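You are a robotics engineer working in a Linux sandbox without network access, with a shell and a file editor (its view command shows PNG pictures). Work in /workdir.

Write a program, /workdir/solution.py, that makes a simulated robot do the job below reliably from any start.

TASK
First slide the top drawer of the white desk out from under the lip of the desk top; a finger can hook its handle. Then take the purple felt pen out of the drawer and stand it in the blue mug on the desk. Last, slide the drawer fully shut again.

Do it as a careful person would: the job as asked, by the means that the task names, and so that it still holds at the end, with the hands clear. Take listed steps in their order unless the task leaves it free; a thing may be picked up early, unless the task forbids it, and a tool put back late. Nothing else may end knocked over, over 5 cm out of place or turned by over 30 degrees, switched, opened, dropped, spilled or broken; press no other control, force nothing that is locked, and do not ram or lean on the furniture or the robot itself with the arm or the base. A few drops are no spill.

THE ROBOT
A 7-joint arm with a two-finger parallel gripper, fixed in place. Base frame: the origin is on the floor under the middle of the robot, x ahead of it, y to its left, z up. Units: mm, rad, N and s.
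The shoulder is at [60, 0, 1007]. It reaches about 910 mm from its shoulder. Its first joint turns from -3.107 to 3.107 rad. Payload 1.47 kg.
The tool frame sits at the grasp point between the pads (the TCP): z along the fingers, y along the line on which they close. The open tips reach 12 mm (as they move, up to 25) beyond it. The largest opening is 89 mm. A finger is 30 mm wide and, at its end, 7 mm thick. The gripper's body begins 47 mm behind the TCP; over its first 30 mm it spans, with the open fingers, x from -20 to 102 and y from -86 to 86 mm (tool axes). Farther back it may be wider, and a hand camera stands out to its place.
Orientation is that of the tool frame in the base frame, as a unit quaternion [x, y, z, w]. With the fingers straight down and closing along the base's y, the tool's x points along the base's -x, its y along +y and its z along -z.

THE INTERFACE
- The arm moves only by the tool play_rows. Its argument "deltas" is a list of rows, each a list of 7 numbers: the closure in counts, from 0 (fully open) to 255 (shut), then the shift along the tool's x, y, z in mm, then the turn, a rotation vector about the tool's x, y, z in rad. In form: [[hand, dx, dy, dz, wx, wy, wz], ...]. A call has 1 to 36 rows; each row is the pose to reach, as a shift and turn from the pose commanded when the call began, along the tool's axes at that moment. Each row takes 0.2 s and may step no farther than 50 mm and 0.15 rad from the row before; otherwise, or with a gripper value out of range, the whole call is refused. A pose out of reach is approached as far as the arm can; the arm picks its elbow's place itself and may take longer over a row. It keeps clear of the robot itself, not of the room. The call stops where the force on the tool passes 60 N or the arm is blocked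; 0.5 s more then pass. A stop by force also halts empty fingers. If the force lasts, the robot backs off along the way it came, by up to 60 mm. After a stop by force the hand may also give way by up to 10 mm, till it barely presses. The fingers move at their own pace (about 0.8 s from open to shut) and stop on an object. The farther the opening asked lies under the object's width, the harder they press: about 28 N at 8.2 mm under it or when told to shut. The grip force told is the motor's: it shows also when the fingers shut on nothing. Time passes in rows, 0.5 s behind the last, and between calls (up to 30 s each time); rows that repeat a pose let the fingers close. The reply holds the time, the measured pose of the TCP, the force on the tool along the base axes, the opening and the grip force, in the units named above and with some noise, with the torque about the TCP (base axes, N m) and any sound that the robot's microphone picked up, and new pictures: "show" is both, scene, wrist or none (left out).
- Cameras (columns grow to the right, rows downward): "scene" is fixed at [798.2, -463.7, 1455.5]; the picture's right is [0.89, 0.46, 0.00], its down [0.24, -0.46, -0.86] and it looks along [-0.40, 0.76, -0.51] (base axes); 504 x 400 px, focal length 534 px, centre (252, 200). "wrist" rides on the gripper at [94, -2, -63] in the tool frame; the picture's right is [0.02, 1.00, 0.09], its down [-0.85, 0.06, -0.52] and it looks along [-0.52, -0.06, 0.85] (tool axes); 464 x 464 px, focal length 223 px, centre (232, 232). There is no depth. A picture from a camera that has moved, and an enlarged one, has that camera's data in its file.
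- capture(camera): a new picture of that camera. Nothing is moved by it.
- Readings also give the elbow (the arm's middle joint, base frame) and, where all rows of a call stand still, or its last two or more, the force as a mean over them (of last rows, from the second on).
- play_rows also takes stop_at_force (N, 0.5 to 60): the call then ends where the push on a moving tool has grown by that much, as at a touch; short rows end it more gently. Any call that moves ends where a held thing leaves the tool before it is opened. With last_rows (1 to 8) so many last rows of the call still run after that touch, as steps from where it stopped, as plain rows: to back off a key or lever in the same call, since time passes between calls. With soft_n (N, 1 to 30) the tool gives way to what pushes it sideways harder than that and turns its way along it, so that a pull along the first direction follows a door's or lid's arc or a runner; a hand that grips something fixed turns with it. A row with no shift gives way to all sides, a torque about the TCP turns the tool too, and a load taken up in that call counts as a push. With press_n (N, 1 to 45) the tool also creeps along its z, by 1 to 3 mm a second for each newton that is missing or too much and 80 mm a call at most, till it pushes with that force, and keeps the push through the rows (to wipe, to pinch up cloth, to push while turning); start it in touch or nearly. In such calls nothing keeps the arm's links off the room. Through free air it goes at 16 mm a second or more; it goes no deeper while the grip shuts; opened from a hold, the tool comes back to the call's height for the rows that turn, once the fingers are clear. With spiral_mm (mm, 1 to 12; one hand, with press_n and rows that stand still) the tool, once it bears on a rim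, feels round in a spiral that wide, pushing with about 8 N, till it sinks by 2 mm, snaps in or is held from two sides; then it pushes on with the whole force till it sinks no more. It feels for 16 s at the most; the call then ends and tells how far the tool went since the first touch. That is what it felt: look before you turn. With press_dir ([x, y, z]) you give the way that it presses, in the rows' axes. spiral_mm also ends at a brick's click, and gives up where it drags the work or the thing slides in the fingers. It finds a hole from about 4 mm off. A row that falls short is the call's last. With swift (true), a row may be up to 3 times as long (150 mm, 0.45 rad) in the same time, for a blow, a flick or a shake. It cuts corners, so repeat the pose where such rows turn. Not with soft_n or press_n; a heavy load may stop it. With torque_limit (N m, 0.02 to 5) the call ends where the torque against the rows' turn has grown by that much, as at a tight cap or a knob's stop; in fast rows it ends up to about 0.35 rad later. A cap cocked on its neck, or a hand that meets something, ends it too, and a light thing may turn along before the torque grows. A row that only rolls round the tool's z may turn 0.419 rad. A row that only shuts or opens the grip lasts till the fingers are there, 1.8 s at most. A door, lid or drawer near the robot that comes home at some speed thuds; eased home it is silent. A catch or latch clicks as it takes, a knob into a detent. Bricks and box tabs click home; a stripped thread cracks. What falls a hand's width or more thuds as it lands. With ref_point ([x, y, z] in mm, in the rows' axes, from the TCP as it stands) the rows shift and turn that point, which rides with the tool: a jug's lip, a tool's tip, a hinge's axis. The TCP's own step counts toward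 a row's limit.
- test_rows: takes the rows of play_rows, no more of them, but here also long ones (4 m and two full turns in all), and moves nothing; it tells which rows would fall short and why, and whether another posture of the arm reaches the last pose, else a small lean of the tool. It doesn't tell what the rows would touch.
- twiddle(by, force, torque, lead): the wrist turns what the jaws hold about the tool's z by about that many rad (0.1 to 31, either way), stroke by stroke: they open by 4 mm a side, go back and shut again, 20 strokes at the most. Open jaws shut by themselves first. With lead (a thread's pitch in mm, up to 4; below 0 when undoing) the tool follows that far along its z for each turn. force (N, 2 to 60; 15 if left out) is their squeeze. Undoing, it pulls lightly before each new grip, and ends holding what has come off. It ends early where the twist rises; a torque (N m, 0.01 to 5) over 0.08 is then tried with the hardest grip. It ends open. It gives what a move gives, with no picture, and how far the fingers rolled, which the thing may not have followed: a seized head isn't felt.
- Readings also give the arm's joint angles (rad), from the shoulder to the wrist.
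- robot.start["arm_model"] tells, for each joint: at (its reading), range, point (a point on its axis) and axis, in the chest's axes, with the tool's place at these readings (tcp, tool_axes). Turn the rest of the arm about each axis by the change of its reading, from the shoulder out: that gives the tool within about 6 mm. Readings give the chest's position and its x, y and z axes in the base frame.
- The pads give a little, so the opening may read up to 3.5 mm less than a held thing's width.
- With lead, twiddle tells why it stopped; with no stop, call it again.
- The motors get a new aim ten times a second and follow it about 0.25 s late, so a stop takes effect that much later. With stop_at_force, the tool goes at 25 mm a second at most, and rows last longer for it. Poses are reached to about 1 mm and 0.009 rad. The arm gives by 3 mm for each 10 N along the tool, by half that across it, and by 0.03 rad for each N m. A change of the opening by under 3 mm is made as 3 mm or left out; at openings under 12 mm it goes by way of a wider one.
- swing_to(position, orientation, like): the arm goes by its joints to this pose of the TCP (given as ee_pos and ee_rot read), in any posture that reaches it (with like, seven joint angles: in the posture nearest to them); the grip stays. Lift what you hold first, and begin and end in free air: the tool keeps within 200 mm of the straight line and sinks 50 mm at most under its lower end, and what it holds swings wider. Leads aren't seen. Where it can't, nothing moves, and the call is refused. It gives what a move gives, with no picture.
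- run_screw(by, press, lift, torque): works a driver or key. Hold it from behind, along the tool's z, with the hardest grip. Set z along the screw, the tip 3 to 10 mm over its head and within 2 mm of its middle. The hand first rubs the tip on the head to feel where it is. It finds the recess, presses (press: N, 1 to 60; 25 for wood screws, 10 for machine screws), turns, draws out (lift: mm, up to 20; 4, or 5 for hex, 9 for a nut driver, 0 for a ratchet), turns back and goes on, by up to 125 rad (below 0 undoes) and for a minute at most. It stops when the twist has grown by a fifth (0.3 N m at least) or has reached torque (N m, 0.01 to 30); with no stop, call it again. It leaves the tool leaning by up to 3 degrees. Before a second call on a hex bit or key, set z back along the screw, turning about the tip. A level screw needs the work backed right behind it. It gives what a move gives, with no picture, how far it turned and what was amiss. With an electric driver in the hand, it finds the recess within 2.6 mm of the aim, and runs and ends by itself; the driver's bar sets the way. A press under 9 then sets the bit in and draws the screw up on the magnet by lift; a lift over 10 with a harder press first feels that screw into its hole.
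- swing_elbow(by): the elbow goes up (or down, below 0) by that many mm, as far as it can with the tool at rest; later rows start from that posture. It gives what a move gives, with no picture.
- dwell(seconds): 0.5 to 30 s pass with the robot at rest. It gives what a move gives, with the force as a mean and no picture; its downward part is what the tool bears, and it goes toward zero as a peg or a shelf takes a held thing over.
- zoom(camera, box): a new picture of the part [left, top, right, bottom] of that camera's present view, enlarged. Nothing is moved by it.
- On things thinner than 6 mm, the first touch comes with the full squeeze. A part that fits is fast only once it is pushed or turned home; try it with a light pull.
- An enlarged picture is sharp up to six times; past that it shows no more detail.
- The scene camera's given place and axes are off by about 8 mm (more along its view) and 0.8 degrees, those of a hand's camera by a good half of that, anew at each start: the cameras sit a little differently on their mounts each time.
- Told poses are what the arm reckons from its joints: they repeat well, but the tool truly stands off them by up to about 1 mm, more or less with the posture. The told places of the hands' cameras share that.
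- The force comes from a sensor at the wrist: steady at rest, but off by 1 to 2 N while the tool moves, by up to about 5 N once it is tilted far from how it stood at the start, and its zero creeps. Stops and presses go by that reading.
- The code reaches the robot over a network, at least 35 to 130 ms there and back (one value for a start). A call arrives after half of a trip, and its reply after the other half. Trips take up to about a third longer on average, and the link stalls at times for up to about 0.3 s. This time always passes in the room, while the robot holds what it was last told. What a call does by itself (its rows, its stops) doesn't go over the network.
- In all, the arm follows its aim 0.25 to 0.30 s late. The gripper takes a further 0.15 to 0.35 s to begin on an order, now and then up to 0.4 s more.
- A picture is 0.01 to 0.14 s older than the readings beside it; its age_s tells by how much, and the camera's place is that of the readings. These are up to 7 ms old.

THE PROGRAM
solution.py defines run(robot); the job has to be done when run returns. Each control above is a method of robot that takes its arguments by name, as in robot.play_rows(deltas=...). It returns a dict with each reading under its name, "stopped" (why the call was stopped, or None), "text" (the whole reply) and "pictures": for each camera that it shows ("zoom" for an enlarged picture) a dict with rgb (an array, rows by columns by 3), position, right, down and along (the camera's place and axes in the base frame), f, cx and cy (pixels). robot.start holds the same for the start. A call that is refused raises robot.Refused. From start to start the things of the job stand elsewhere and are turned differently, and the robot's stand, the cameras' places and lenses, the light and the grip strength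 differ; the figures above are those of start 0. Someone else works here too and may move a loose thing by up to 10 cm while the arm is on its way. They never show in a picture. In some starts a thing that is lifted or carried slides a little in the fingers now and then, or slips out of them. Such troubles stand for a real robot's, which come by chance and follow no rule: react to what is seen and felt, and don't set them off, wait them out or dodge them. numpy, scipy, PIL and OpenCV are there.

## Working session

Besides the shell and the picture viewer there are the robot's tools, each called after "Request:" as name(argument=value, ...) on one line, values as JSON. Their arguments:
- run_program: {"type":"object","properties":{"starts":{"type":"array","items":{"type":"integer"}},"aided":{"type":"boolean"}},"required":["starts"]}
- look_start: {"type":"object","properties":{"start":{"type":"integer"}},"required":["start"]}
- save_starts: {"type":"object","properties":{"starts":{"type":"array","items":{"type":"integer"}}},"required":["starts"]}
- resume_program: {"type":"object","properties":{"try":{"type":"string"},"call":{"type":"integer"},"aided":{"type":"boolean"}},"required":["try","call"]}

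Start 0 reads:
t: 0.0
ee_pos: [483.6, 75.7, 1065.1]
ee_rot: [-0.003, 1.0, 0.002, 0.0]
ft_force: [0.0, 0.0, 0.0]
ft_torque: [0.0, 0.0, 0.0]
finger_gap: 88.9
gripper_force: 0.1
joint angles: [1.609, -0.545, -1.124, 1.913, -0.483, 1.494, -2.557]
elbow: [113.0, -130.1, 1269.0]
chest position: [0.2, 0.2, 1006.7]
chest axes: [[1.0, 0.0004, 0.0], [-0.0004, 1.0, 0.0], [0.0, 0.0, 1.0]]
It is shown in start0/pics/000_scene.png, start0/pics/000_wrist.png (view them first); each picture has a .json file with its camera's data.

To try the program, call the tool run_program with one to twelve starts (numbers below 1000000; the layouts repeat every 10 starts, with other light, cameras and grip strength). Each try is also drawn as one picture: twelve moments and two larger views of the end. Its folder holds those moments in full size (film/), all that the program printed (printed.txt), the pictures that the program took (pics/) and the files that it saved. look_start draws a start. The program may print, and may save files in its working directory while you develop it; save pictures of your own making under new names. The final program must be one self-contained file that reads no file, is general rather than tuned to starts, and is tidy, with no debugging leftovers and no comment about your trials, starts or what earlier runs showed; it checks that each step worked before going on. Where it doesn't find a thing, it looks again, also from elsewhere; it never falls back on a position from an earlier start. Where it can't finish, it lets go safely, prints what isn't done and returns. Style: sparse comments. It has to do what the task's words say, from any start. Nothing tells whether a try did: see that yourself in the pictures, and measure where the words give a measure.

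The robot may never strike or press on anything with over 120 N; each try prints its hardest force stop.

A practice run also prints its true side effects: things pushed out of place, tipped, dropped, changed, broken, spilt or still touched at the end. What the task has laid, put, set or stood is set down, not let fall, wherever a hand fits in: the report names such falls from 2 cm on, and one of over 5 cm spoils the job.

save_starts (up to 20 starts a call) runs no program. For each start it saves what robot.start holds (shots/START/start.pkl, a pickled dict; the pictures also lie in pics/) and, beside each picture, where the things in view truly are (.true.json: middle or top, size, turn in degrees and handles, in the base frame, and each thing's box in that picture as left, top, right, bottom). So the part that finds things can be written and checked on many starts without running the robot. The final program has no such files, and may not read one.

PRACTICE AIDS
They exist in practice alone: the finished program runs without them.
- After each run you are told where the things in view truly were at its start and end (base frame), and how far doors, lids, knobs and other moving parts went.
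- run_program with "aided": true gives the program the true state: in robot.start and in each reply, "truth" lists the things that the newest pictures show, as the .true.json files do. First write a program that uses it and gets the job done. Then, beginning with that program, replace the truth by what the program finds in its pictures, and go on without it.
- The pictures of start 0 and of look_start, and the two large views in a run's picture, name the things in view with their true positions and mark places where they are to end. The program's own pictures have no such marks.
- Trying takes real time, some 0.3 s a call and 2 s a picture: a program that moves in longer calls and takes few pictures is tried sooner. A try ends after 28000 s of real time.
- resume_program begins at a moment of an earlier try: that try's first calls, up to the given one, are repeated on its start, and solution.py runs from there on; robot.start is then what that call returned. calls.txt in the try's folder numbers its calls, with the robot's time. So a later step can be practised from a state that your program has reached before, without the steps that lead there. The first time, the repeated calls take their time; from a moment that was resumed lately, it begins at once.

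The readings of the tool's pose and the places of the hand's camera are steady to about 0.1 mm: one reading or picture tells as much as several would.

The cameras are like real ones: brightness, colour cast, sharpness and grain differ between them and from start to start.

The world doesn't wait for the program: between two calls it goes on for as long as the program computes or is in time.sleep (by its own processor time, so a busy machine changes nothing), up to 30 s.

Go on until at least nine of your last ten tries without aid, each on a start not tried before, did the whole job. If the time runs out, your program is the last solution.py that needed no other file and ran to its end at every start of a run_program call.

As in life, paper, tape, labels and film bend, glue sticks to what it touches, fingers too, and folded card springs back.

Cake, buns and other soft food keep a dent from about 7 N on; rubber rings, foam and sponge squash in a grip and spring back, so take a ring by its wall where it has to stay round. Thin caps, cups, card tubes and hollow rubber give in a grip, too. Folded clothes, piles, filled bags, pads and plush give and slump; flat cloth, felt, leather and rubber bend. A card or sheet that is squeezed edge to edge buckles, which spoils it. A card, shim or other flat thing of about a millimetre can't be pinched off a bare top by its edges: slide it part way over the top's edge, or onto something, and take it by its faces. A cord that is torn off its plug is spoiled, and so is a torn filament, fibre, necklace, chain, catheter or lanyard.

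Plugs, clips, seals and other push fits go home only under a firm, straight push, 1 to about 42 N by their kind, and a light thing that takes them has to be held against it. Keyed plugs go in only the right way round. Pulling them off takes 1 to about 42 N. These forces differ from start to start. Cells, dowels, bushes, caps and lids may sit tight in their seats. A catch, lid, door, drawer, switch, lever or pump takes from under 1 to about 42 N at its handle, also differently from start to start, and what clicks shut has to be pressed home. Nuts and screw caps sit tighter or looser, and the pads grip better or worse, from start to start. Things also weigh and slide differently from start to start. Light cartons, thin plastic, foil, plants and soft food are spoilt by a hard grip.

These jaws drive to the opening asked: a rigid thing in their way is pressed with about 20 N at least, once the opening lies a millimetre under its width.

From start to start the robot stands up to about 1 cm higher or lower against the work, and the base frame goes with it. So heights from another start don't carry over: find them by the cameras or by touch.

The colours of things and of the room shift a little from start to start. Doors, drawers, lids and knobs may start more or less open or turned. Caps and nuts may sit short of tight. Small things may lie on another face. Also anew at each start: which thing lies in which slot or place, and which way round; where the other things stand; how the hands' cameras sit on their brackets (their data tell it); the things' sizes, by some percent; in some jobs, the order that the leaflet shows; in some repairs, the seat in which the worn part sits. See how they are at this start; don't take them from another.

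```bash
cd /workdir; ls -laR . | head -50; cat start0/pics/*.json; nproc; python3 -c "import cv2, scipy, numpy; print(cv2.__version__, scipy.__version__, numpy.__version__)"
```

```text
.:
total 16
drwxr-xr-x  4 agent agent 4096 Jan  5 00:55 .
drwxr-xr-x 22 root  root  4096 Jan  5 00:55 ..
drwxr-xr-x  2 agent agent 4096 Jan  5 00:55 pics
drwxr-xr-x  3 agent agent 4096 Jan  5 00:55 start0

./pics:
total 8
drwxr-xr-x 2 agent agent 4096 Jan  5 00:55 .
drwxr-xr-x 4 agent agent 4096 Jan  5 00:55 ..

./start0:
total 12
drwxr-xr-x 3 agent agent 4096 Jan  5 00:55 .
drwxr-xr-x 4 agent agent 4096 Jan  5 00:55 ..
drwxr-xr-x 2 agent agent 4096 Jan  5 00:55 pics

./start0/pics:
total 556
drwxr-xr-x 2 agent agent   4096 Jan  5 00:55 .
drwxr-xr-x 3 agent agent   4096 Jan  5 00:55 ..
-rw-r--r-- 1 agent agent    195 Jan  1  1970 000_scene.json
-rw-r--r-- 1 agent agent 294727 Jan  1  1970 000_scene.png
-rw-r--r-- 1 agent agent    195 Jan  1  1970 000_wrist.json
-rw-r--r-- 1 agent agent 255169 Jan  1  1970 000_wrist.png
{"position": [798.2, -463.7, 1455.5], "right": [0.8878, 0.4603, 0.0], "down": [0.2359, -0.455, -0.8586], "along": [-0.3952, 0.7623, -0.5126], "f": 533.7, "cx": 252.0, "cy": 200.0, "age_s": 0.119}{"position": [390.8, 72.2, 1128.3], "right": [-0.026, 0.9961, -0.0837], "down": [0.8509, 0.066, 0.5212], "along": [0.5248, -0.0576, -0.8494], "f": 223.1, "cx": 232.0, "cy": 232.0, "age_s": 0.134}2
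4.12.0 1.16.1 2.3.5
```

View /workdir/start0/pics/000_scene.png

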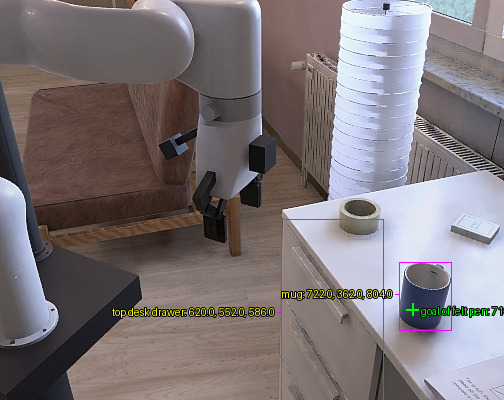

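View /workdir/start0/pics/000_wrist.png

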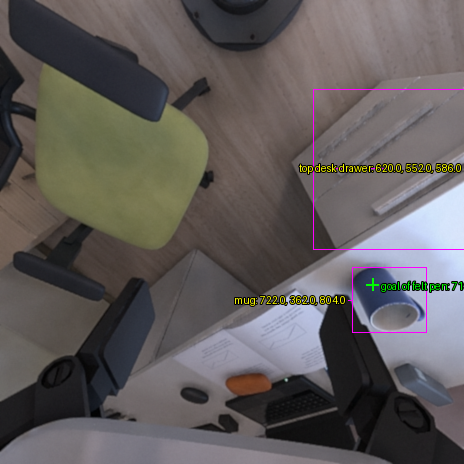

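Request:
save_starts(starts=[0,1,2,3,4,5,6,7,8,9,10,11,12,13,14,15,16,17,18,19])

```text
shots/0: start.pkl, pics/000_scene.true.json, pics/000_wrist.true.json
shots/1: start.pkl, pics/000_scene.true.json, pics/000_wrist.true.json
shots/2: start.pkl, pics/000_scene.true.json, pics/000_wrist.true.json
shots/3: start.pkl, pics/000_scene.true.json, pics/000_wrist.true.json
shots/4: start.pkl, pics/000_scene.true.json, pics/000_wrist.true.json
shots/5: start.pkl, pics/000_scene.true.json, pics/000_wrist.true.json
shots/6: start.pkl, pics/000_scene.true.json, pics/000_wrist.true.json
shots/7: start.pkl, pics/000_scene.true.json, pics/000_wrist.true.json
shots/8: start.pkl, pics/000_scene.true.json, pics/000_wrist.true.json
shots/9: start.pkl, pics/000_scene.true.json, pics/000_wrist.true.json
shots/10: start.pkl, pics/000_scene.true.json, pics/000_wrist.true.json
shots/11: start.pkl, pics/000_scene.true.json, pics/000_wrist.true.json
shots/12: start.pkl, pics/000_scene.true.json, pics/000_wrist.true.json
shots/13: start.pkl, pics/000_scene.true.json, pics/000_wrist.true.json
shots/14: start.pkl, 
shots/15: start.pkl, pics/000_scene.true.json, pics/000_wrist.true.json
shots/16: start.pkl, 
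shots/17: start.pkl, pics/000_scene.true.json, pics/000_wrist.true.json
shots/18: start.pkl, pics/000_scene.true.json, pics/000_wrist.true.json
shots/19: start.pkl, pics/000_scene.true.json, pics/000_wrist.true.json
```

```bash
cd /workdir; ls -R shots/0 shots/14; cat shots/0/pics/*.true.json; python3 -c "
import pickle
d=pickle.load(open('shots/0/start.pkl','rb'))
for k,v in d.items():
    if k=='pictures':
        for c,p in v.items(): print(c,{a:(b if a!='rgb' else b.shape) for a,b in p.items()})
    else: print(k,v)
d=pickle.load(open('shots/14/start.pkl','rb'))
print(d.keys(), d['text'])
"
```

```text
shots/0:
pics
start.pkl

shots/0/pics:
000_scene.json
000_scene.png
000_scene.true.json
000_wrist.json
000_wrist.png
000_wrist.true.json

shots/14:
pics
start.pkl

shots/14/pics:
000_scene.json
000_scene.png
000_wrist.json
000_wrist.png
{"time_s": 0.0, "things": [{"name": "top desk drawer", "centre": [620.0, 552.0, 586.0], "handles": [[488.0, 409.0, 706.0]], "moves": "slides", "axis": [-0.68, -0.73, 0.0], "now": 0.0, "shut_open": [0.0, 374.0], "box": [281, 219, 383, 400]}, {"name": "mug", "centre": [722.0, 362.0, 804.0], "size": [116.0, 78.0, 95.0], "yaw": 78.0, "tilt": 0, "foot_top_z": [756.0, 851.0], "handles": [[733.0, 414.0, 812.0]], "box": [399, 262, 451, 330]}]}{"time_s": 0.0, "things": [{"name": "top desk drawer", "centre": [620.0, 552.0, 586.0], "handles": [[488.0, 409.0, 706.0]], "moves": "slides", "axis": [-0.68, -0.73, 0.0], "now": 0.0, "shut_open": [0.0, 374.0], "box": [313, 89, 464, 249]}, {"name": "mug", "centre": [722.0, 362.0, 804.0], "size": [116.0, 78.0, 95.0], "yaw": 78.0, "tilt": 0, "foot_top_z": [756.0, 851.0], "handles": [[733.0, 414.0, 812.0]], "box": [352, 267, 426, 332]}]}stopped None
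text t: 0.0
ee_pos: [483.6, 75.7, 1065.1]
ee_rot: [-0.003, 1.0, 0.002, 0.0]
ft_force: [0.0, 0.0, 0.0]
ft_torque: [0.0, 0.0, 0.0]
finger_gap: 88.9
gripper_force: 0.1
joint angles: [1.609, -0.545, -1.124, 1.913, -0.483, 1.494, -2.557]
elbow: [113.0, -130.1, 1269.0]
chest position: [0.2, 0.2, 1006.7]
chest axes: [[1.0, 0.0004, 0.0], [-0.0004, 1.0, 0.0], [0.0, 0.0, 1.0]]
t 0.0
ee_pos [483.6, 75.7, 1065.1]
ee_rot [-0.003, 1.0, 0.002, 0.0]
ft_force [0.0, 0.0, 0.0]
ft_torque [0.0, 0.0, 0.0]
finger_gap 88.9
gripper_force 0.1
joint angles [1.609, -0.545, -1.124, 1.913, -0.483, 1.494, -2.557]
elbow [113.0, -130.1, 1269.0]
chest position [0.2, 0.2, 1006.7]
chest axes [[1.0, 0.0004, 0.0], [-0.0004, 1.0, 0.0], [0.0, 0.0, 1.0]]
scene {'position': array([ 798.2, -463.7, 1455.5]), 'right': array([0.8878, 0.4603, 0.    ]), 'down': array([ 0.2359, -0.455 , -0.8586]), 'along': array([-0.3952,  0.7623, -0.5126]), 'f': 533.7, 'cx': 252.0, 'cy': 200.0, 'age_s': 0.119, 'rgb': (400, 504, 3)}
wrist {'position': array([ 390.8,   72.2, 1128.3]), 'right': array([-0.026 ,  0.9961, -0.0837]), 'down': array([0.8509, 0.066 , 0.5212]), 'along': array([ 0.5248, -0.0576, -0.8494]), 'f': 223.1, 'cx': 232.0, 'cy': 232.0, 'age_s': 0.134, 'rgb': (464, 464, 3)}
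arm_model {'at': [1.60989, -0.54402, -1.12329, 1.91253, -0.48346, 1.49365, -2.55656], 'range': [[-3.05433, 3.05433], [-2.02458, 2.05949], [-3.05433, 3.05433], [-0.05236, 3.15905], [-3.05433, 3.05433], [-1.65806, 3.10669], [-3.05433, 3.05433]], 'point': [[60.0, 0.0, 0.0], [60.0, 0.0, 0.0], [65.9, -151.5, 250.7], [112.5, -130.3, 262.5], [420.7, 32.6, 304.8], [420.7, 32.6, 304.8], [483.7, 75.2, 207.9]], 'axis': [[0.0, 0.0, 1.0], [-0.9992, -0.0391, 0.0], [0.0202, -0.5172, 0.8557], [-0.4625, 0.7539, 0.4666], [0.8284, 0.555, -0.0757], [-0.5564, 0.8309, 0.0034], [-0.0008, 0.0036, -1.0]], 'slides': [False, False, False, False, False, False, False], 'tcp': [483.6, 75.8, 58.1], 'tool_axes': [[-1.0, -0.005, 0.0008], [-0.005, 1.0, 0.0036], [-0.0008, 0.0036, -1.0]]}
dict_keys(['stopped', 'text', 't', 'ee_pos', 'ee_rot', 'ft_force', 'ft_torque', 'finger_gap', 'gripper_force', 'joint angles', 'elbow', 'chest position', 'chest axes', 'pictures', 'arm_model']) t: 0.0
ee_pos: [433.7, -41.3, 1097.0]
ee_rot: [0.0, 1.0, -0.001, -0.001]
ft_force: [0.0, 0.0, 0.0]
ft_torque: [0.0, 0.0, 0.0]
finger_gap: 88.8
gripper_force: 0.0
joint angles: [-1.569, -0.826, 0.92, 1.958, 0.63, 1.726, 2.414]
elbow: [101.0, 193.9, 1229.2]
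chest position: [-0.0, 0.1, 1007.0]
chest axes: [[1.0, -0.0001, 0.0], [0.0001, 1.0, 0.0], [0.0, 0.0, 1.0]]
```

```bash
cd /workdir; mkdir -p dev; cat > dev/mont.py <<'E'
import pickle,sys,json,os,numpy as np,cv2
def load(s): return pickle.load(open(f'/workdir/shots/{s}/start.pkl','rb'))
for cam in ['scene','wrist']:
  for name,ss in [('a',range(0,10)),('b',range(10,20))]:
    ims=[]
    for s in ss:
        im=load(s)['pictures'][cam]['rgb'][:,:,::-1].copy()
        im=cv2.resize(im,(504,400) if cam=='scene' else (464,464))
        cv2.putText(im,str(s),(5,25),0,0.9,(0,255,255),2); ims.append(im)
    while len(ims)%4: ims.append(np.zeros_like(ims[0]))
    cv2.imwrite(f'/workdir/dev/{cam}_{name}.png',np.vstack([np.hstack(ims[i:i+4]) for i in range(0,len(ims),4)]))
for s in range(20):
    d=load(s)
    print(s,d['ee_pos'],d['ee_rot'],d['joint angles'],d['pictures']['scene']['position'],d['pictures']['scene']['f'],d['pictures']['scene']['rgb'].shape,d['pictures']['wrist']['f'],d['pictures']['wrist']['rgb'].shape, d['chest position'])
    seen={}
    for c in ['scene','wrist']:
        f=f'/workdir/shots/{s}/pics/000_{c}.true.json'
        if os.path.exists(f):
            for t in json.load(open(f))['things']:
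                t.pop('box'); seen[t['name']]=t
    for t in seen.values(): print('    ',t)
E
python3 dev/mont.py
```

```text
0 [483.6, 75.7, 1065.1] [-0.003, 1.0, 0.002, 0.0] [1.609, -0.545, -1.124, 1.913, -0.483, 1.494, -2.557] [ 798.2 -463.7 1455.5] 533.7 (400, 504, 3) 223.1 (464, 464, 3) [0.2, 0.2, 1006.7]
     {'name': 'top desk drawer', 'centre': [620.0, 552.0, 586.0], 'handles': [[488.0, 409.0, 706.0]], 'moves': 'slides', 'axis': [-0.68, -0.73, 0.0], 'now': 0.0, 'shut_open': [0.0, 374.0]}
     {'name': 'mug', 'centre': [722.0, 362.0, 804.0], 'size': [116.0, 78.0, 95.0], 'yaw': 78.0, 'tilt': 0, 'foot_top_z': [756.0, 851.0], 'handles': [[733.0, 414.0, 812.0]]}
1 [298.6, 115.0, 1161.5] [0.001, 1.0, -0.001, 0.0] [1.107, -0.723, -0.356, 2.032, -0.241, 1.794, -2.36] [-404.6  469.6 1207.2] 549.5 (400, 504, 3) 217.2 (464, 464, 3) [0.1, -0.2, 1006.9]Traceback (most recent call last):
  File "/workdir/dev/mont.py", line 20, in <module>
    t.pop('box'); seen[t['name']]=t
    ~~~~~^^^^^^^
KeyError: 'box'
```

View /workdir/dev/scene_a.png

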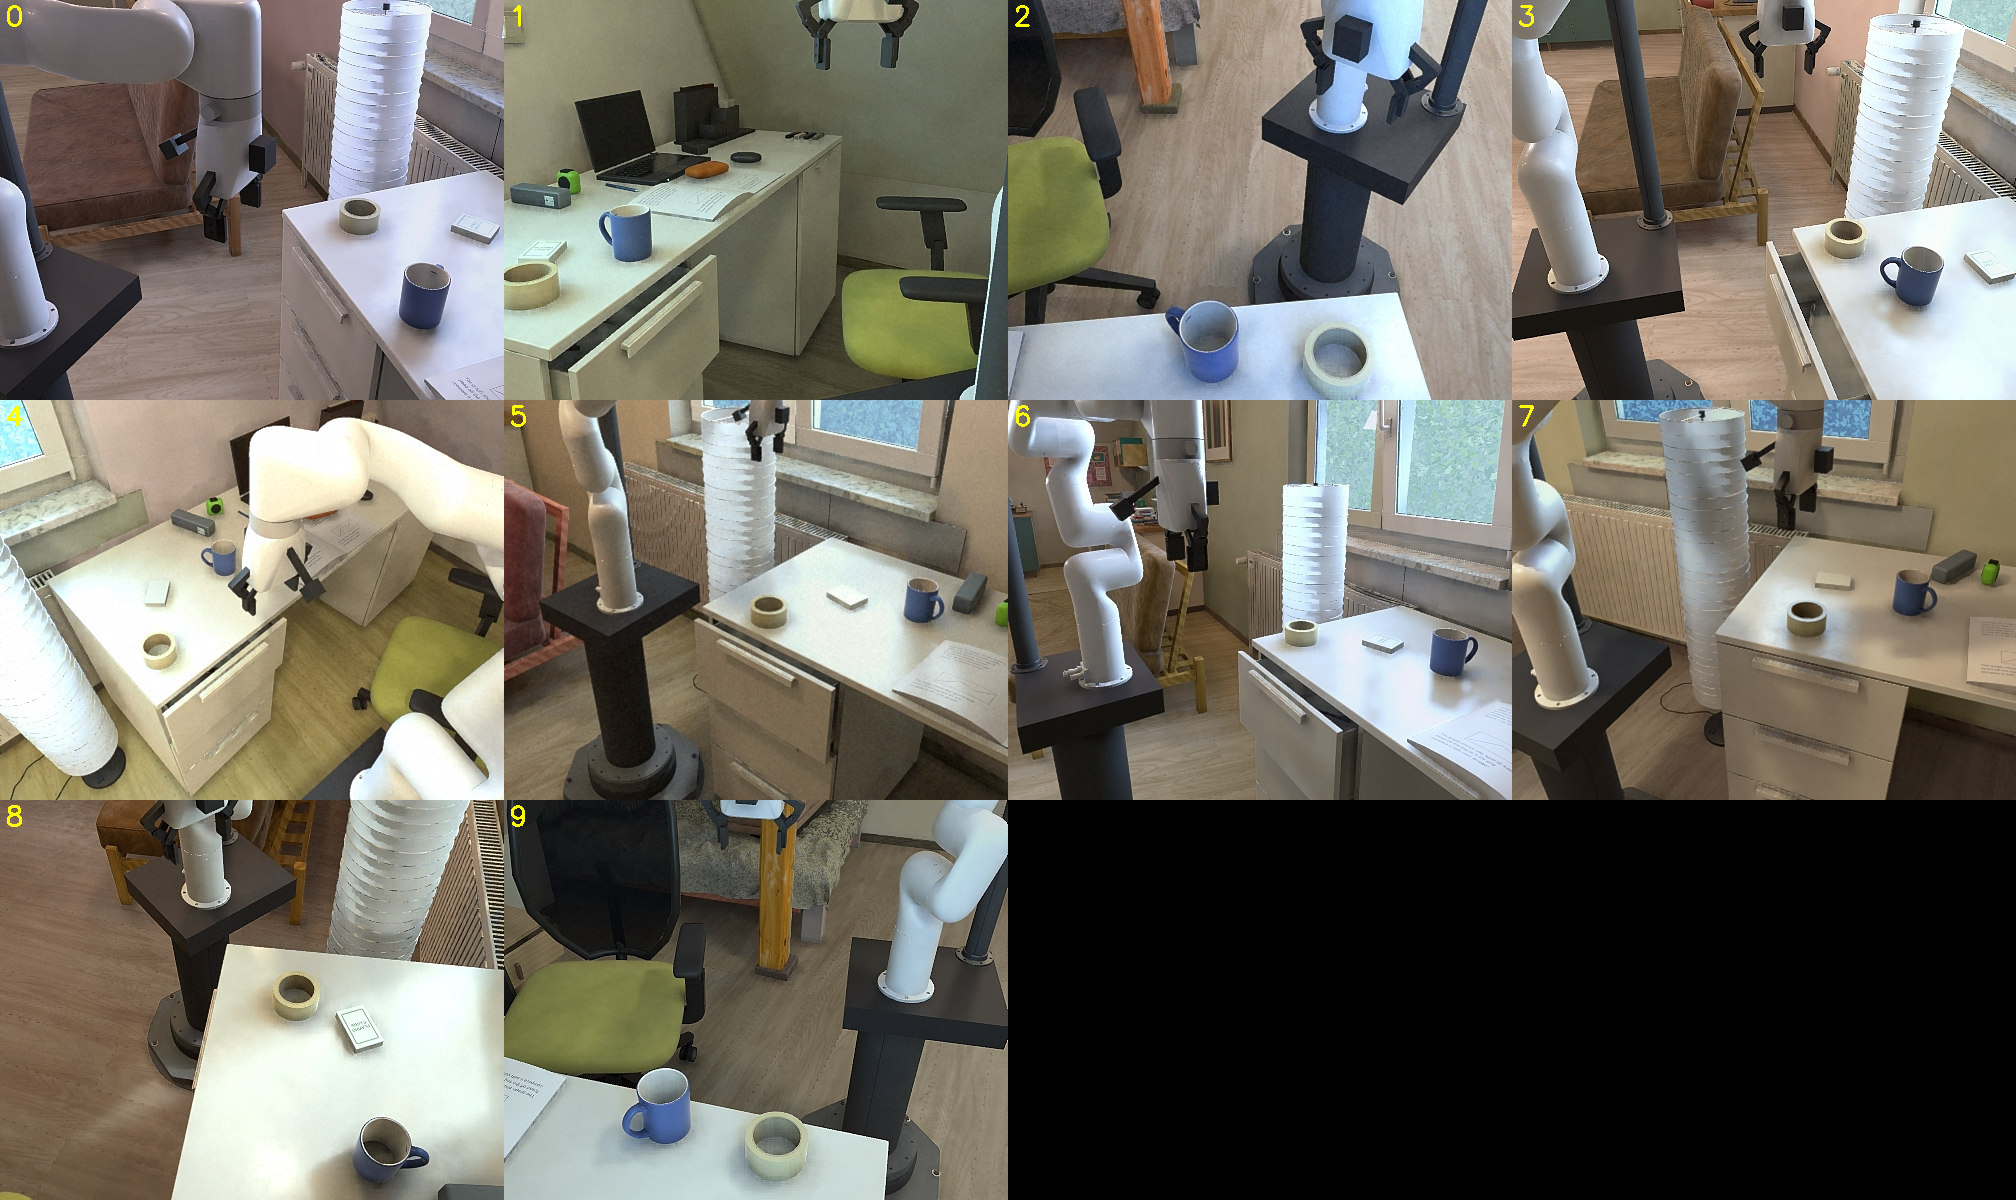

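View /workdir/dev/wrist_a.png

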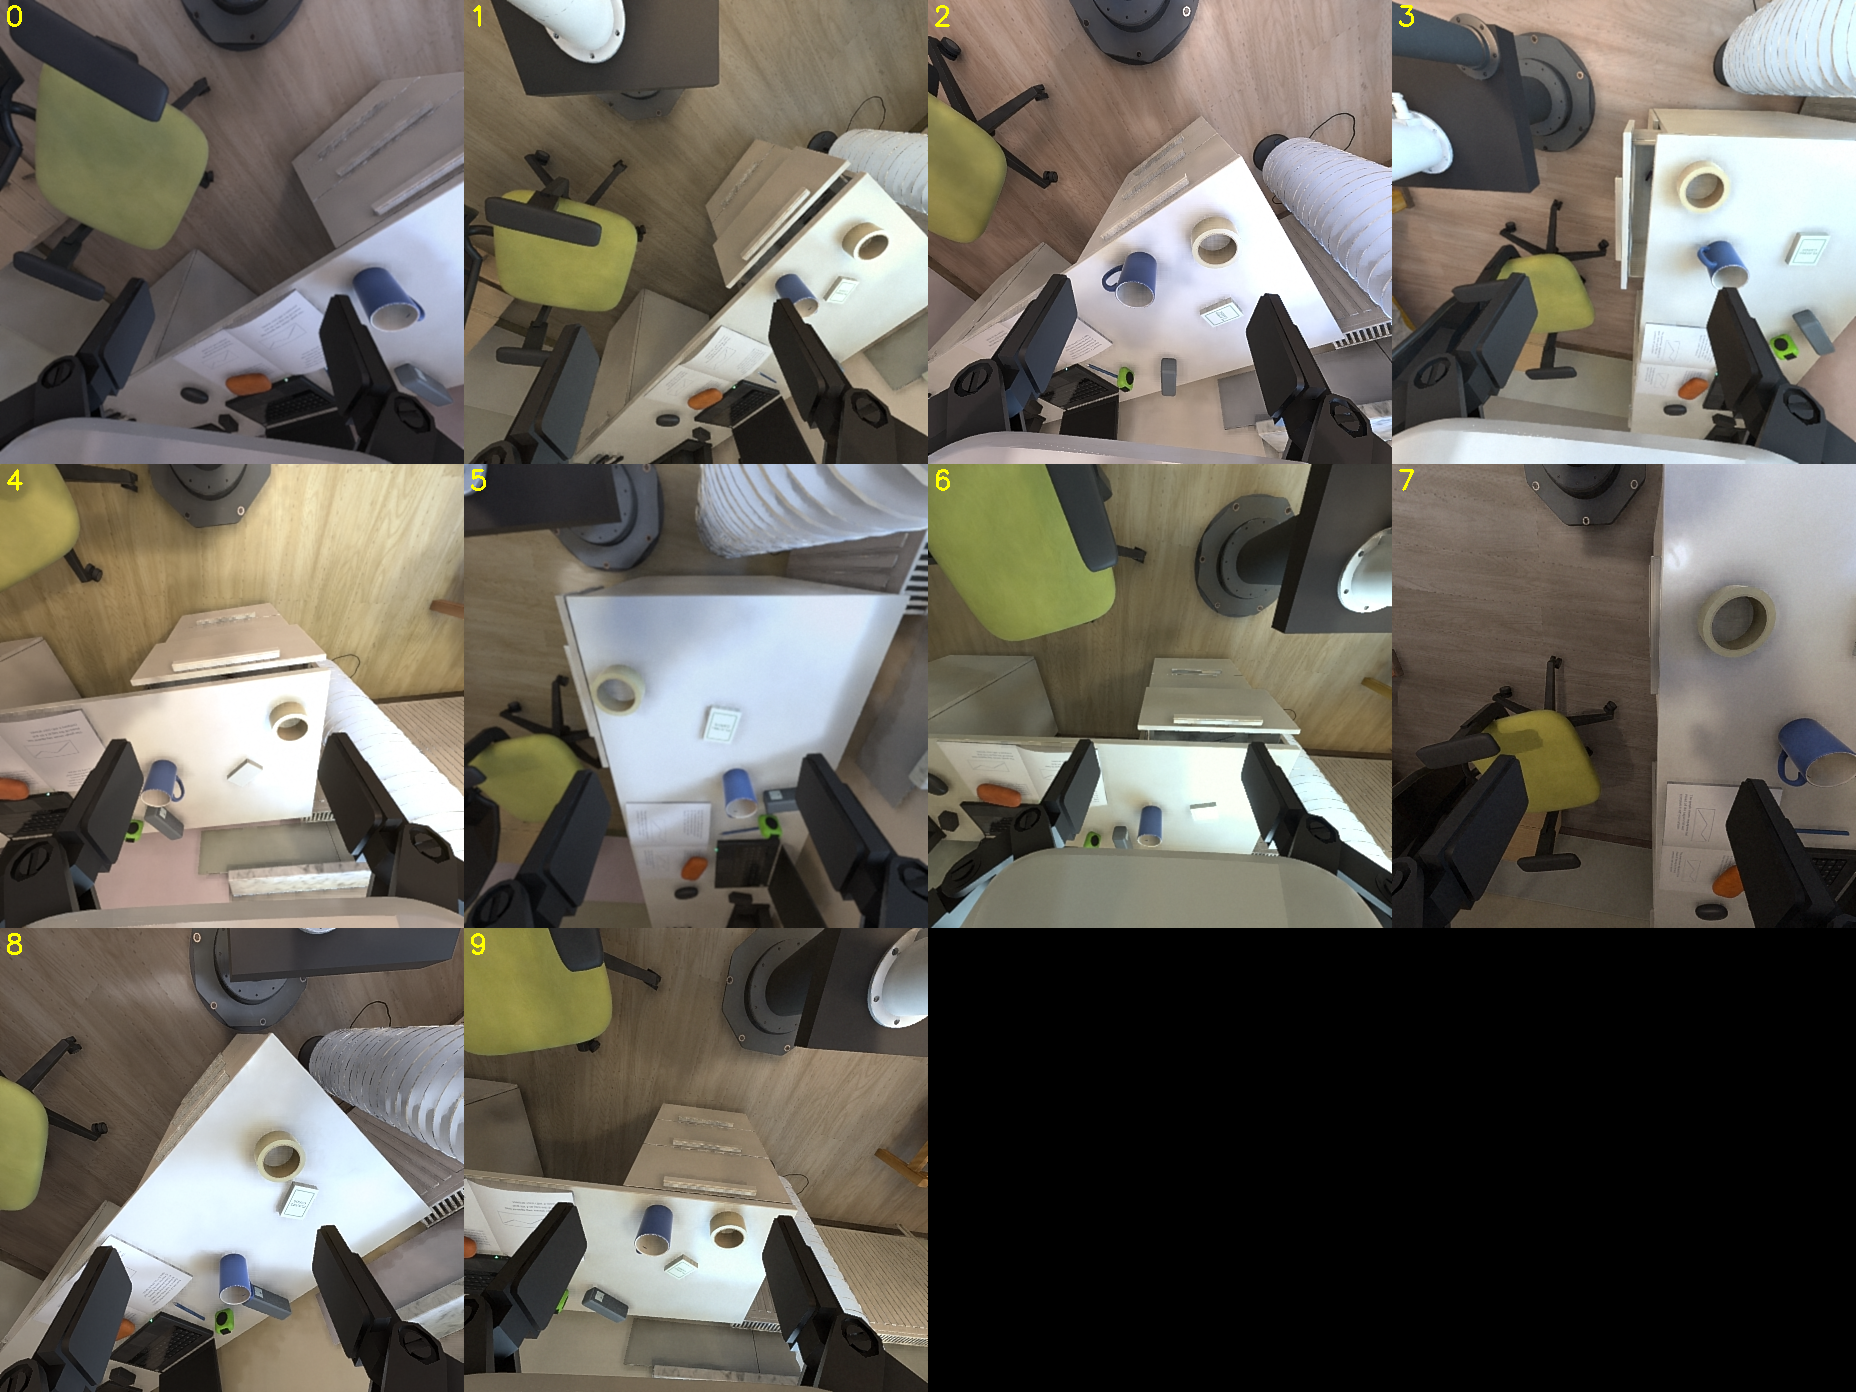

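```bash
cd /workdir; sed -i "s/t.pop('box')/t.pop('box',0)/" dev/mont.py; python3 dev/mont.py
```

```text
0 [483.6, 75.7, 1065.1] [-0.003, 1.0, 0.002, 0.0] [1.609, -0.545, -1.124, 1.913, -0.483, 1.494, -2.557] [ 798.2 -463.7 1455.5] 533.7 (400, 504, 3) 223.1 (464, 464, 3) [0.2, 0.2, 1006.7]
     {'name': 'top desk drawer', 'centre': [620.0, 552.0, 586.0], 'handles': [[488.0, 409.0, 706.0]], 'moves': 'slides', 'axis': [-0.68, -0.73, 0.0], 'now': 0.0, 'shut_open': [0.0, 374.0]}
     {'name': 'mug', 'centre': [722.0, 362.0, 804.0], 'size': [116.0, 78.0, 95.0], 'yaw': 78.0, 'tilt': 0, 'foot_top_z': [756.0, 851.0], 'handles': [[733.0, 414.0, 812.0]]}
1 [298.6, 115.0, 1161.5] [0.001, 1.0, -0.001, 0.0] [1.107, -0.723, -0.356, 2.032, -0.241, 1.794, -2.36] [-404.6  469.6 1207.2] 549.5 (400, 504, 3) 217.2 (464, 464, 3) [0.1, -0.2, 1006.9]
     {'name': 'top desk drawer', 'centre': [612.0, 515.0, 596.0], 'handles': [[490.0, 363.0, 717.0]], 'moves': 'slides', 'axis': [-0.63, -0.78, 0.0], 'now': 45.9, 'shut_open': [0.0, 374.0]}
     {'name': 'felt pen', 'centre': [747.0, 600.0, 536.0], 'size': [136.0, 11.0, 11.0], 'yaw': -107.0, 'tilt': 0, 'foot_top_z': [531.0, 542.0]}
     {'name': 'mug', 'centre': [671.0, 422.0, 814.0], 'size': [116.0, 78.0, 95.0], 'yaw': 51.0, 'tilt': 0, 'foot_top_z': [767.0, 862.0], 'handles': [[705.0, 464.0, 822.0]]}
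2 [410.1, 191.5, 1089.0] [-0.001, 1.0, 0.0, 0.0] [1.154, -0.321, -0.543, 1.965, -0.166, 1.456, -2.491] [ 927.7  399.4 1490.3] 549.2 (400, 504, 3) 222.9 (464, 464, 3) [0.1, -0.2, 1006.9]
     {'name': 'top desk drawer', 'centre': [695.0, 257.0, 586.0], 'handles': [[548.0, 128.0, 706.0]], 'moves': 'slides', 'axis': [-0.75, -0.66, 0.0], 'now': 0.0, 'shut_open': [0.0, 374.0]}
     {'name': 'mug', 'centre': [667.0, 122.0, 804.0], 'size': [116.0, 78.0, 95.0], 'yaw': -87.0, 'tilt': 0, 'foot_top_z': [756.0, 851.0], 'handles': [[670.0, 69.0, 812.0]]}
     {'name': 'packing tape roll', 'centre': [574.0, 292.0, 780.0], 'size': [96.0, 96.0, 47.0], 'yaw': 89.0, 'tilt': 180, 'foot_top_z': [756.0, 803.0]}
3 [40.5, 460.8, 1158.0] [0.0, 1.0, 0.001, 0.001] [1.597, -0.009, 0.017, 1.501, -0.002, 1.648, -1.529] [ 866.7  222.8 1427.5] 446.5 (400, 504, 3) 226.0 (464, 464, 3) [0.0, 0.0, 1007.1]
     {'name': 'top desk drawer', 'centre': [249.0, 613.0, 581.0], 'handles': [[251.0, 418.0, 701.0]], 'moves': 'slides', 'axis': [0.01, -1.0, 0.0], 'now': 70.4, 'shut_open': [0.0, 374.0]}
     {'name': 'felt pen', 'centre': [134.0, 523.0, 520.0], 'size': [136.0, 11.0, 11.0], 'yaw': -25.0, 'tilt': 0, 'foot_top_z': [515.0, 526.0]}
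     {'name': 'mug', 'centre': [284.0, 663.0, 798.0], 'size': [116.0, 78.0, 95.0], 'yaw': -117.0, 'tilt': 0, 'foot_top_z': [751.0, 846.0], 'handles': [[260.0, 615.0, 806.0]]}
     {'name': 'packing tape roll', 'centre': [115.0, 598.0, 774.0], 'size': [96.0, 96.0, 47.0], 'yaw': -69.0, 'tilt': 0, 'foot_top_z': [751.0, 797.0]}
4 [389.2, 46.2, 1125.6] [0.0, 1.0, 0.0, 0.0] [1.374, -0.784, -0.737, 1.993, -0.504, 1.758, -2.442] [  47.4  360.6 1593. ] 370.3 (400, 504, 3) 219.1 (464, 464, 3) [0.0, -0.0, 1007.0]
     {'name': 'top desk drawer', 'centre': [707.0, 66.0, 594.0], 'handles': [[514.0, 42.0, 715.0]], 'moves': 'slides', 'axis': [-0.99, -0.12, 0.0], 'now': 30.2, 'shut_open': [0.0, 374.0]}
     {'name': 'felt pen', 'centre': [678.0, 91.0, 534.0], 'size': [136.0, 11.0, 11.0], 'yaw': 76.0, 'tilt': 0, 'foot_top_z': [529.0, 540.0]}
     {'name': 'mug', 'centre': [844.0, -130.0, 812.0], 'size': [116.0, 78.0, 95.0], 'yaw': 52.0, 'tilt': 0, 'foot_top_z': [765.0, 860.0], 'handles': [[878.0, -88.0, 820.0]]}
5 [324.9, 329.7, 1136.3] [0.001, 1.0, 0.001, 0.0] [0.846, -0.164, 0.042, 1.731, 0.007, 1.573, -2.253] [1141.5 -825.  1523.3] 549.5 (400, 504, 3) 229.6 (464, 464, 3) [0.1, -0.1, 1006.9]
     {'name': 'top desk drawer', 'centre': [507.0, 236.0, 583.0], 'handles': [[491.0, 41.0, 704.0]], 'moves': 'slides', 'axis': [-0.08, -1.0, 0.0], 'now': 36.4, 'shut_open': [0.0, 374.0]}
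     {'name': 'mug', 'centre': [779.0, 403.0, 801.0], 'size': [116.0, 78.0, 95.0], 'yaw': -23.0, 'tilt': 0, 'foot_top_z': [753.0, 848.0], 'handles': [[828.0, 382.0, 809.0]]}
     {'name': 'packing tape roll', 'centre': [452.0, 165.0, 776.0], 'size': [99.0, 99.0, 45.0], 'yaw': -78.0, 'tilt': 0, 'foot_top_z': [754.0, 798.0]}
     {'name': 'playing card pack', 'centre': [570.0, 374.0, 763.0], 'size': [71.0, 95.0, 19.0], 'yaw': -106.0, 'tilt': 0, 'foot_top_z': [753.0, 772.0]}
6 [158.1, -362.5, 1092.7] [0.0, 1.0, 0.0, 0.0] [-1.311, -0.344, 0.003, 2.026, 0.002, 1.459, 1.834] [ -72.8 -989.6 1226. ] 410.3 (400, 504, 3) 199.9 (464, 464, 3) [0.1, -0.1, 1007.0]
     {'name': 'top desk drawer', 'centre': [601.0, -231.0, 580.0], 'handles': [[406.0, -227.0, 701.0]], 'moves': 'slides', 'axis': [-1.0, 0.02, 0.0], 'now': 50.8, 'shut_open': [0.0, 374.0]}
     {'name': 'felt pen', 'centre': [654.0, -154.0, 520.0], 'size': [136.0, 11.0, 11.0], 'yaw': -67.0, 'tilt': 0, 'foot_top_z': [515.0, 526.0]}
     {'name': 'mug', 'centre': [802.0, -432.0, 798.0], 'size': [116.0, 78.0, 95.0], 'yaw': -22.0, 'tilt': 0, 'foot_top_z': [751.0, 846.0], 'handles': [[851.0, -452.0, 806.0]]}
7 [464.7, 263.3, 1105.3] [0.0, 1.0, 0.0, 0.0] [0.513, 0.024, 0.063, 1.616, -0.002, 1.501, -2.564] [ 762.9 -448.8 1398.3] 449.8 (400, 504, 3) 232.2 (464, 464, 3) [-0.1, 0.0, 1007.0]
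     {'name': 'top desk drawer', 'centre': [465.0, 476.0, 599.0], 'handles': [[484.0, 282.0, 719.0]], 'moves': 'slides', 'axis': [0.09, -1.0, 0.0], 'now': 0.0, 'shut_open': [0.0, 374.0]}
     {'name': 'mug', 'centre': [661.0, 571.0, 816.0], 'size': [116.0, 78.0, 95.0], 'yaw': -28.0, 'tilt': 0, 'foot_top_z': [769.0, 864.0], 'handles': [[709.0, 546.0, 824.0]]}
     {'name': 'packing tape roll', 'centre': [441.0, 397.0, 792.0], 'size': [96.0, 96.0, 46.0], 'yaw': -90.0, 'tilt': 0, 'foot_top_z': [769.0, 815.0]}
8 [332.7, -169.0, 1130.3] [-0.001, 1.0, 0.0, 0.0] [-0.607, -0.503, 0.037, 2.042, 0.017, 1.602, 2.566] [ 909.6 -513.  1617.1] 504.7 (400, 504, 3) 232.2 (464, 464, 3) [-0.2, -0.2, 1007.1]
     {'name': 'top desk drawer', 'centre': [534.0, -105.0, 586.0], 'handles': [[395.0, -241.0, 707.0]], 'moves': 'slides', 'axis': [-0.72, -0.7, 0.0], 'now': 0.0, 'shut_open': [0.0, 374.0]}
     {'name': 'mug', 'centre': [821.0, -161.0, 804.0], 'size': [116.0, 78.0, 95.0], 'yaw': 38.0, 'tilt': 0, 'foot_top_z': [757.0, 852.0], 'handles': [[863.0, -128.0, 812.0]]}
     {'name': 'packing tape roll', 'centre': [469.0, -57.0, 780.0], 'size': [96.0, 96.0, 47.0], 'yaw': -152.0, 'tilt': 0, 'foot_top_z': [757.0, 803.0]}
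9 [229.4, -325.8, 1117.5] [0.0, 1.0, 0.0, 0.0] [-1.1, -0.36, 0.005, 1.969, 0.002, 1.534, 2.047] [1126.  -160.9 1485.3] 549.5 (400, 504, 3) 219.9 (464, 464, 3) [0.0, -0.0, 1007.0]
     {'name': 'top desk drawer', 'centre': [695.0, -278.0, 591.0], 'handles': [[500.0, -266.0, 711.0]], 'moves': 'slides', 'axis': [-1.0, 0.06, 0.0], 'now': 0.0, 'shut_open': [0.0, 374.0]}
     {'name': 'mug', 'centre': [584.0, -407.0, 808.0], 'size': [116.0, 78.0, 95.0], 'yaw': -36.0, 'tilt': 0, 'foot_top_z': [761.0, 856.0], 'handles': [[627.0, -439.0, 816.0]]}
10 [280.9, 405.6, 1077.4] [0.0, 1.0, 0.0, -0.001] [1.044, -0.059, 0.026, 1.789, 0.002, 1.41, -2.072] [-104.9  793.2 1487.2] 542.5 (400, 504, 3) 225.2 (464, 464, 3) [0.1, -0.1, 1007.2]
     {'name': 'top desk drawer', 'centre': [620.0, 552.0, 586.0], 'handles': [[488.0, 409.0, 706.0]], 'moves': 'slides', 'axis': [-0.68, -0.73, 0.0], 'now': 0.0, 'shut_open': [0.0, 374.0]}
     {'name': 'mug', 'centre': [722.0, 362.0, 804.0], 'size': [116.0, 78.0, 95.0], 'yaw': 78.0, 'tilt': 0, 'foot_top_z': [756.0, 851.0], 'handles': [[733.0, 414.0, 812.0]]}
     {'name': 'packing tape roll', 'centre': [519.0, 595.0, 779.0], 'size': [96.0, 96.0, 45.0], 'yaw': -172.0, 'tilt': 0, 'foot_top_z': [756.0, 801.0]}
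11 [379.0, 99.1, 1180.9] [0.0, 1.0, 0.0, 0.001] [1.475, -0.644, -0.695, 1.792, -0.412, 1.848, -2.374] [ 484.9 -766.3 1637. ] 549.5 (400, 504, 3) 206.6 (464, 464, 3) [0.1, -0.1, 1007.1]
     {'name': 'top desk drawer', 'centre': [612.0, 515.0, 596.0], 'handles': [[490.0, 363.0, 717.0]], 'moves': 'slides', 'axis': [-0.63, -0.78, 0.0], 'now': 45.9, 'shut_open': [0.0, 374.0]}
     {'name': 'mug', 'centre': [671.0, 422.0, 814.0], 'size': [116.0, 78.0, 95.0], 'yaw': 51.0, 'tilt': 0, 'foot_top_z': [767.0, 862.0], 'handles': [[705.0, 464.0, 822.0]]}
12 [414.2, -221.6, 1091.8] [0.0, 1.0, 0.0, 0.0] [-0.754, -0.206, 0.171, 1.899, 0.035, 1.445, 2.552] [-196.2  482.2 1274.6] 443.8 (400, 504, 3) 193.8 (464, 464, 3) [-0.1, 0.2, 1007.0]
     {'name': 'top desk drawer', 'centre': [695.0, 257.0, 586.0], 'handles': [[548.0, 128.0, 706.0]], 'moves': 'slides', 'axis': [-0.75, -0.66, 0.0], 'now': 0.0, 'shut_open': [0.0, 374.0]}
     {'name': 'mug', 'centre': [667.0, 122.0, 804.0], 'size': [116.0, 78.0, 95.0], 'yaw': -87.0, 'tilt': 0, 'foot_top_z': [756.0, 851.0], 'handles': [[670.0, 69.0, 812.0]]}
13 [415.7, 273.3, 1071.2] [0.0, 1.0, 0.0, 0.0] [0.651, -0.103, 0.003, 1.857, 0.0, 1.389, -2.487] [ 771.4  276.2 1559.7] 444.2 (400, 504, 3) 200.6 (464, 464, 3) [0.0, -0.0, 1006.9]
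     {'name': 'top desk drawer', 'centre': [249.0, 613.0, 581.0], 'handles': [[251.0, 418.0, 701.0]], 'moves': 'slides', 'axis': [0.01, -1.0, 0.0], 'now': 70.4, 'shut_open': [0.0, 374.0]}
     {'name': 'felt pen', 'centre': [134.0, 523.0, 520.0], 'size': [136.0, 11.0, 11.0], 'yaw': -25.0, 'tilt': 0, 'foot_top_z': [515.0, 526.0]}
     {'name': 'mug', 'centre': [284.0, 663.0, 798.0], 'size': [116.0, 78.0, 95.0], 'yaw': -117.0, 'tilt': 0, 'foot_top_z': [751.0, 846.0], 'handles': [[260.0, 615.0, 806.0]]}
14 [433.7, -41.3, 1097.0] [0.0, 1.0, -0.001, -0.001] [-1.569, -0.826, 0.92, 1.958, 0.63, 1.726, 2.414] [  72.6  451.8 1549.6] 389.4 (400, 504, 3) 225.2 (464, 464, 3) [-0.0, 0.1, 1007.0]
15 [396.2, 359.0, 1069.5] [0.0, 1.0, 0.0, 0.001] [0.801, 0.042, 0.017, 1.7, -0.002, 1.398, -2.323] [ 727.1 -525.8 1531.3] 436.9 (400, 504, 3) 195.7 (464, 464, 3) [-0.1, 0.1, 1007.1]
     {'name': 'top desk drawer', 'centre': [507.0, 236.0, 583.0], 'handles': [[491.0, 41.0, 704.0]], 'moves': 'slides', 'axis': [-0.08, -1.0, 0.0], 'now': 36.4, 'shut_open': [0.0, 374.0]}
     {'name': 'felt pen', 'centre': [620.0, 211.0, 523.0], 'size': [136.0, 11.0, 11.0], 'yaw': -5.0, 'tilt': 0, 'foot_top_z': [517.0, 529.0]}
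     {'name': 'mug', 'centre': [779.0, 404.0, 801.0], 'size': [116.0, 78.0, 95.0], 'yaw': -23.0, 'tilt': 0, 'foot_top_z': [753.0, 848.0], 'handles': [[828.0, 383.0, 809.0]]}
     {'name': 'playing card pack', 'centre': [570.0, 374.0, 763.0], 'size': [71.0, 95.0, 19.0], 'yaw': -106.0, 'tilt': 0, 'foot_top_z': [753.0, 772.0]}
     {'name': 'packing tape roll', 'centre': [452.0, 165.0, 776.0], 'size': [99.0, 99.0, 45.0], 'yaw': -78.0, 'tilt': 0, 'foot_top_z': [754.0, 798.0]}
16 [419.6, -194.7, 1084.1] [0.0, 1.0, 0.0, 0.0] [-0.754, -0.241, 0.223, 1.951, 0.052, 1.426, 2.597] [-250.2 -628.5 1425.3] 464.5 (400, 504, 3) 210.3 (464, 464, 3) [0.1, 0.1, 1007.1]
17 [389.0, -42.7, 1151.0] [0.0, 1.0, -0.001, 0.0] [-1.422, -0.778, 0.735, 1.902, 0.508, 1.834, 2.435] [1076.7  -57.8 1509.8] 419.0 (400, 504, 3) 212.2 (464, 464, 3) [-0.1, 0.1, 1007.0]
     {'name': 'top desk drawer', 'centre': [465.0, 476.0, 599.0], 'handles': [[484.0, 282.0, 719.0]], 'moves': 'slides', 'axis': [0.09, -1.0, 0.0], 'now': 0.0, 'shut_open': [0.0, 374.0]}
     {'name': 'mug', 'centre': [661.0, 571.0, 816.0], 'size': [116.0, 78.0, 95.0], 'yaw': -28.0, 'tilt': 0, 'foot_top_z': [769.0, 864.0], 'handles': [[709.0, 546.0, 824.0]]}
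18 [203.7, -313.6, 1172.7] [-0.001, 1.0, -0.001, 0.0] [-1.14, -0.384, -0.002, 1.826, -0.002, 1.698, 2.0] [-158.9 -791.4 1332.6] 419.5 (400, 504, 3) 232.3 (464, 464, 3) [0.1, -0.1, 1007.0]
     {'name': 'top desk drawer', 'centre': [534.0, -105.0, 586.0], 'handles': [[395.0, -241.0, 707.0]], 'moves': 'slides', 'axis': [-0.72, -0.7, 0.0], 'now': 0.0, 'shut_open': [0.0, 374.0]}
     {'name': 'mug', 'centre': [821.0, -161.0, 804.0], 'size': [116.0, 78.0, 95.0], 'yaw': 38.0, 'tilt': 0, 'foot_top_z': [757.0, 852.0], 'handles': [[863.0, -128.0, 812.0]]}
19 [386.7, 60.3, 1134.7] [0.0, 1.0, 0.0, 0.0] [1.386, -0.75, -0.721, 1.965, -0.478, 1.765, -2.426] [1059.4 -326.2 1564.8] 549.5 (400, 504, 3) 219.3 (464, 464, 3) [0.0, -0.0, 1007.0]
     {'name': 'top desk drawer', 'centre': [695.0, -278.0, 591.0], 'handles': [[500.0, -266.0, 711.0]], 'moves': 'slides', 'axis': [-1.0, 0.06, 0.0], 'now': 0.0, 'shut_open': [0.0, 374.0]}
     {'name': 'mug', 'centre': [584.0, -407.0, 808.0], 'size': [116.0, 78.0, 95.0], 'yaw': -36.0, 'tilt': 0, 'foot_top_z': [761.0, 856.0], 'handles': [[627.0, -439.0, 816.0]]}
```

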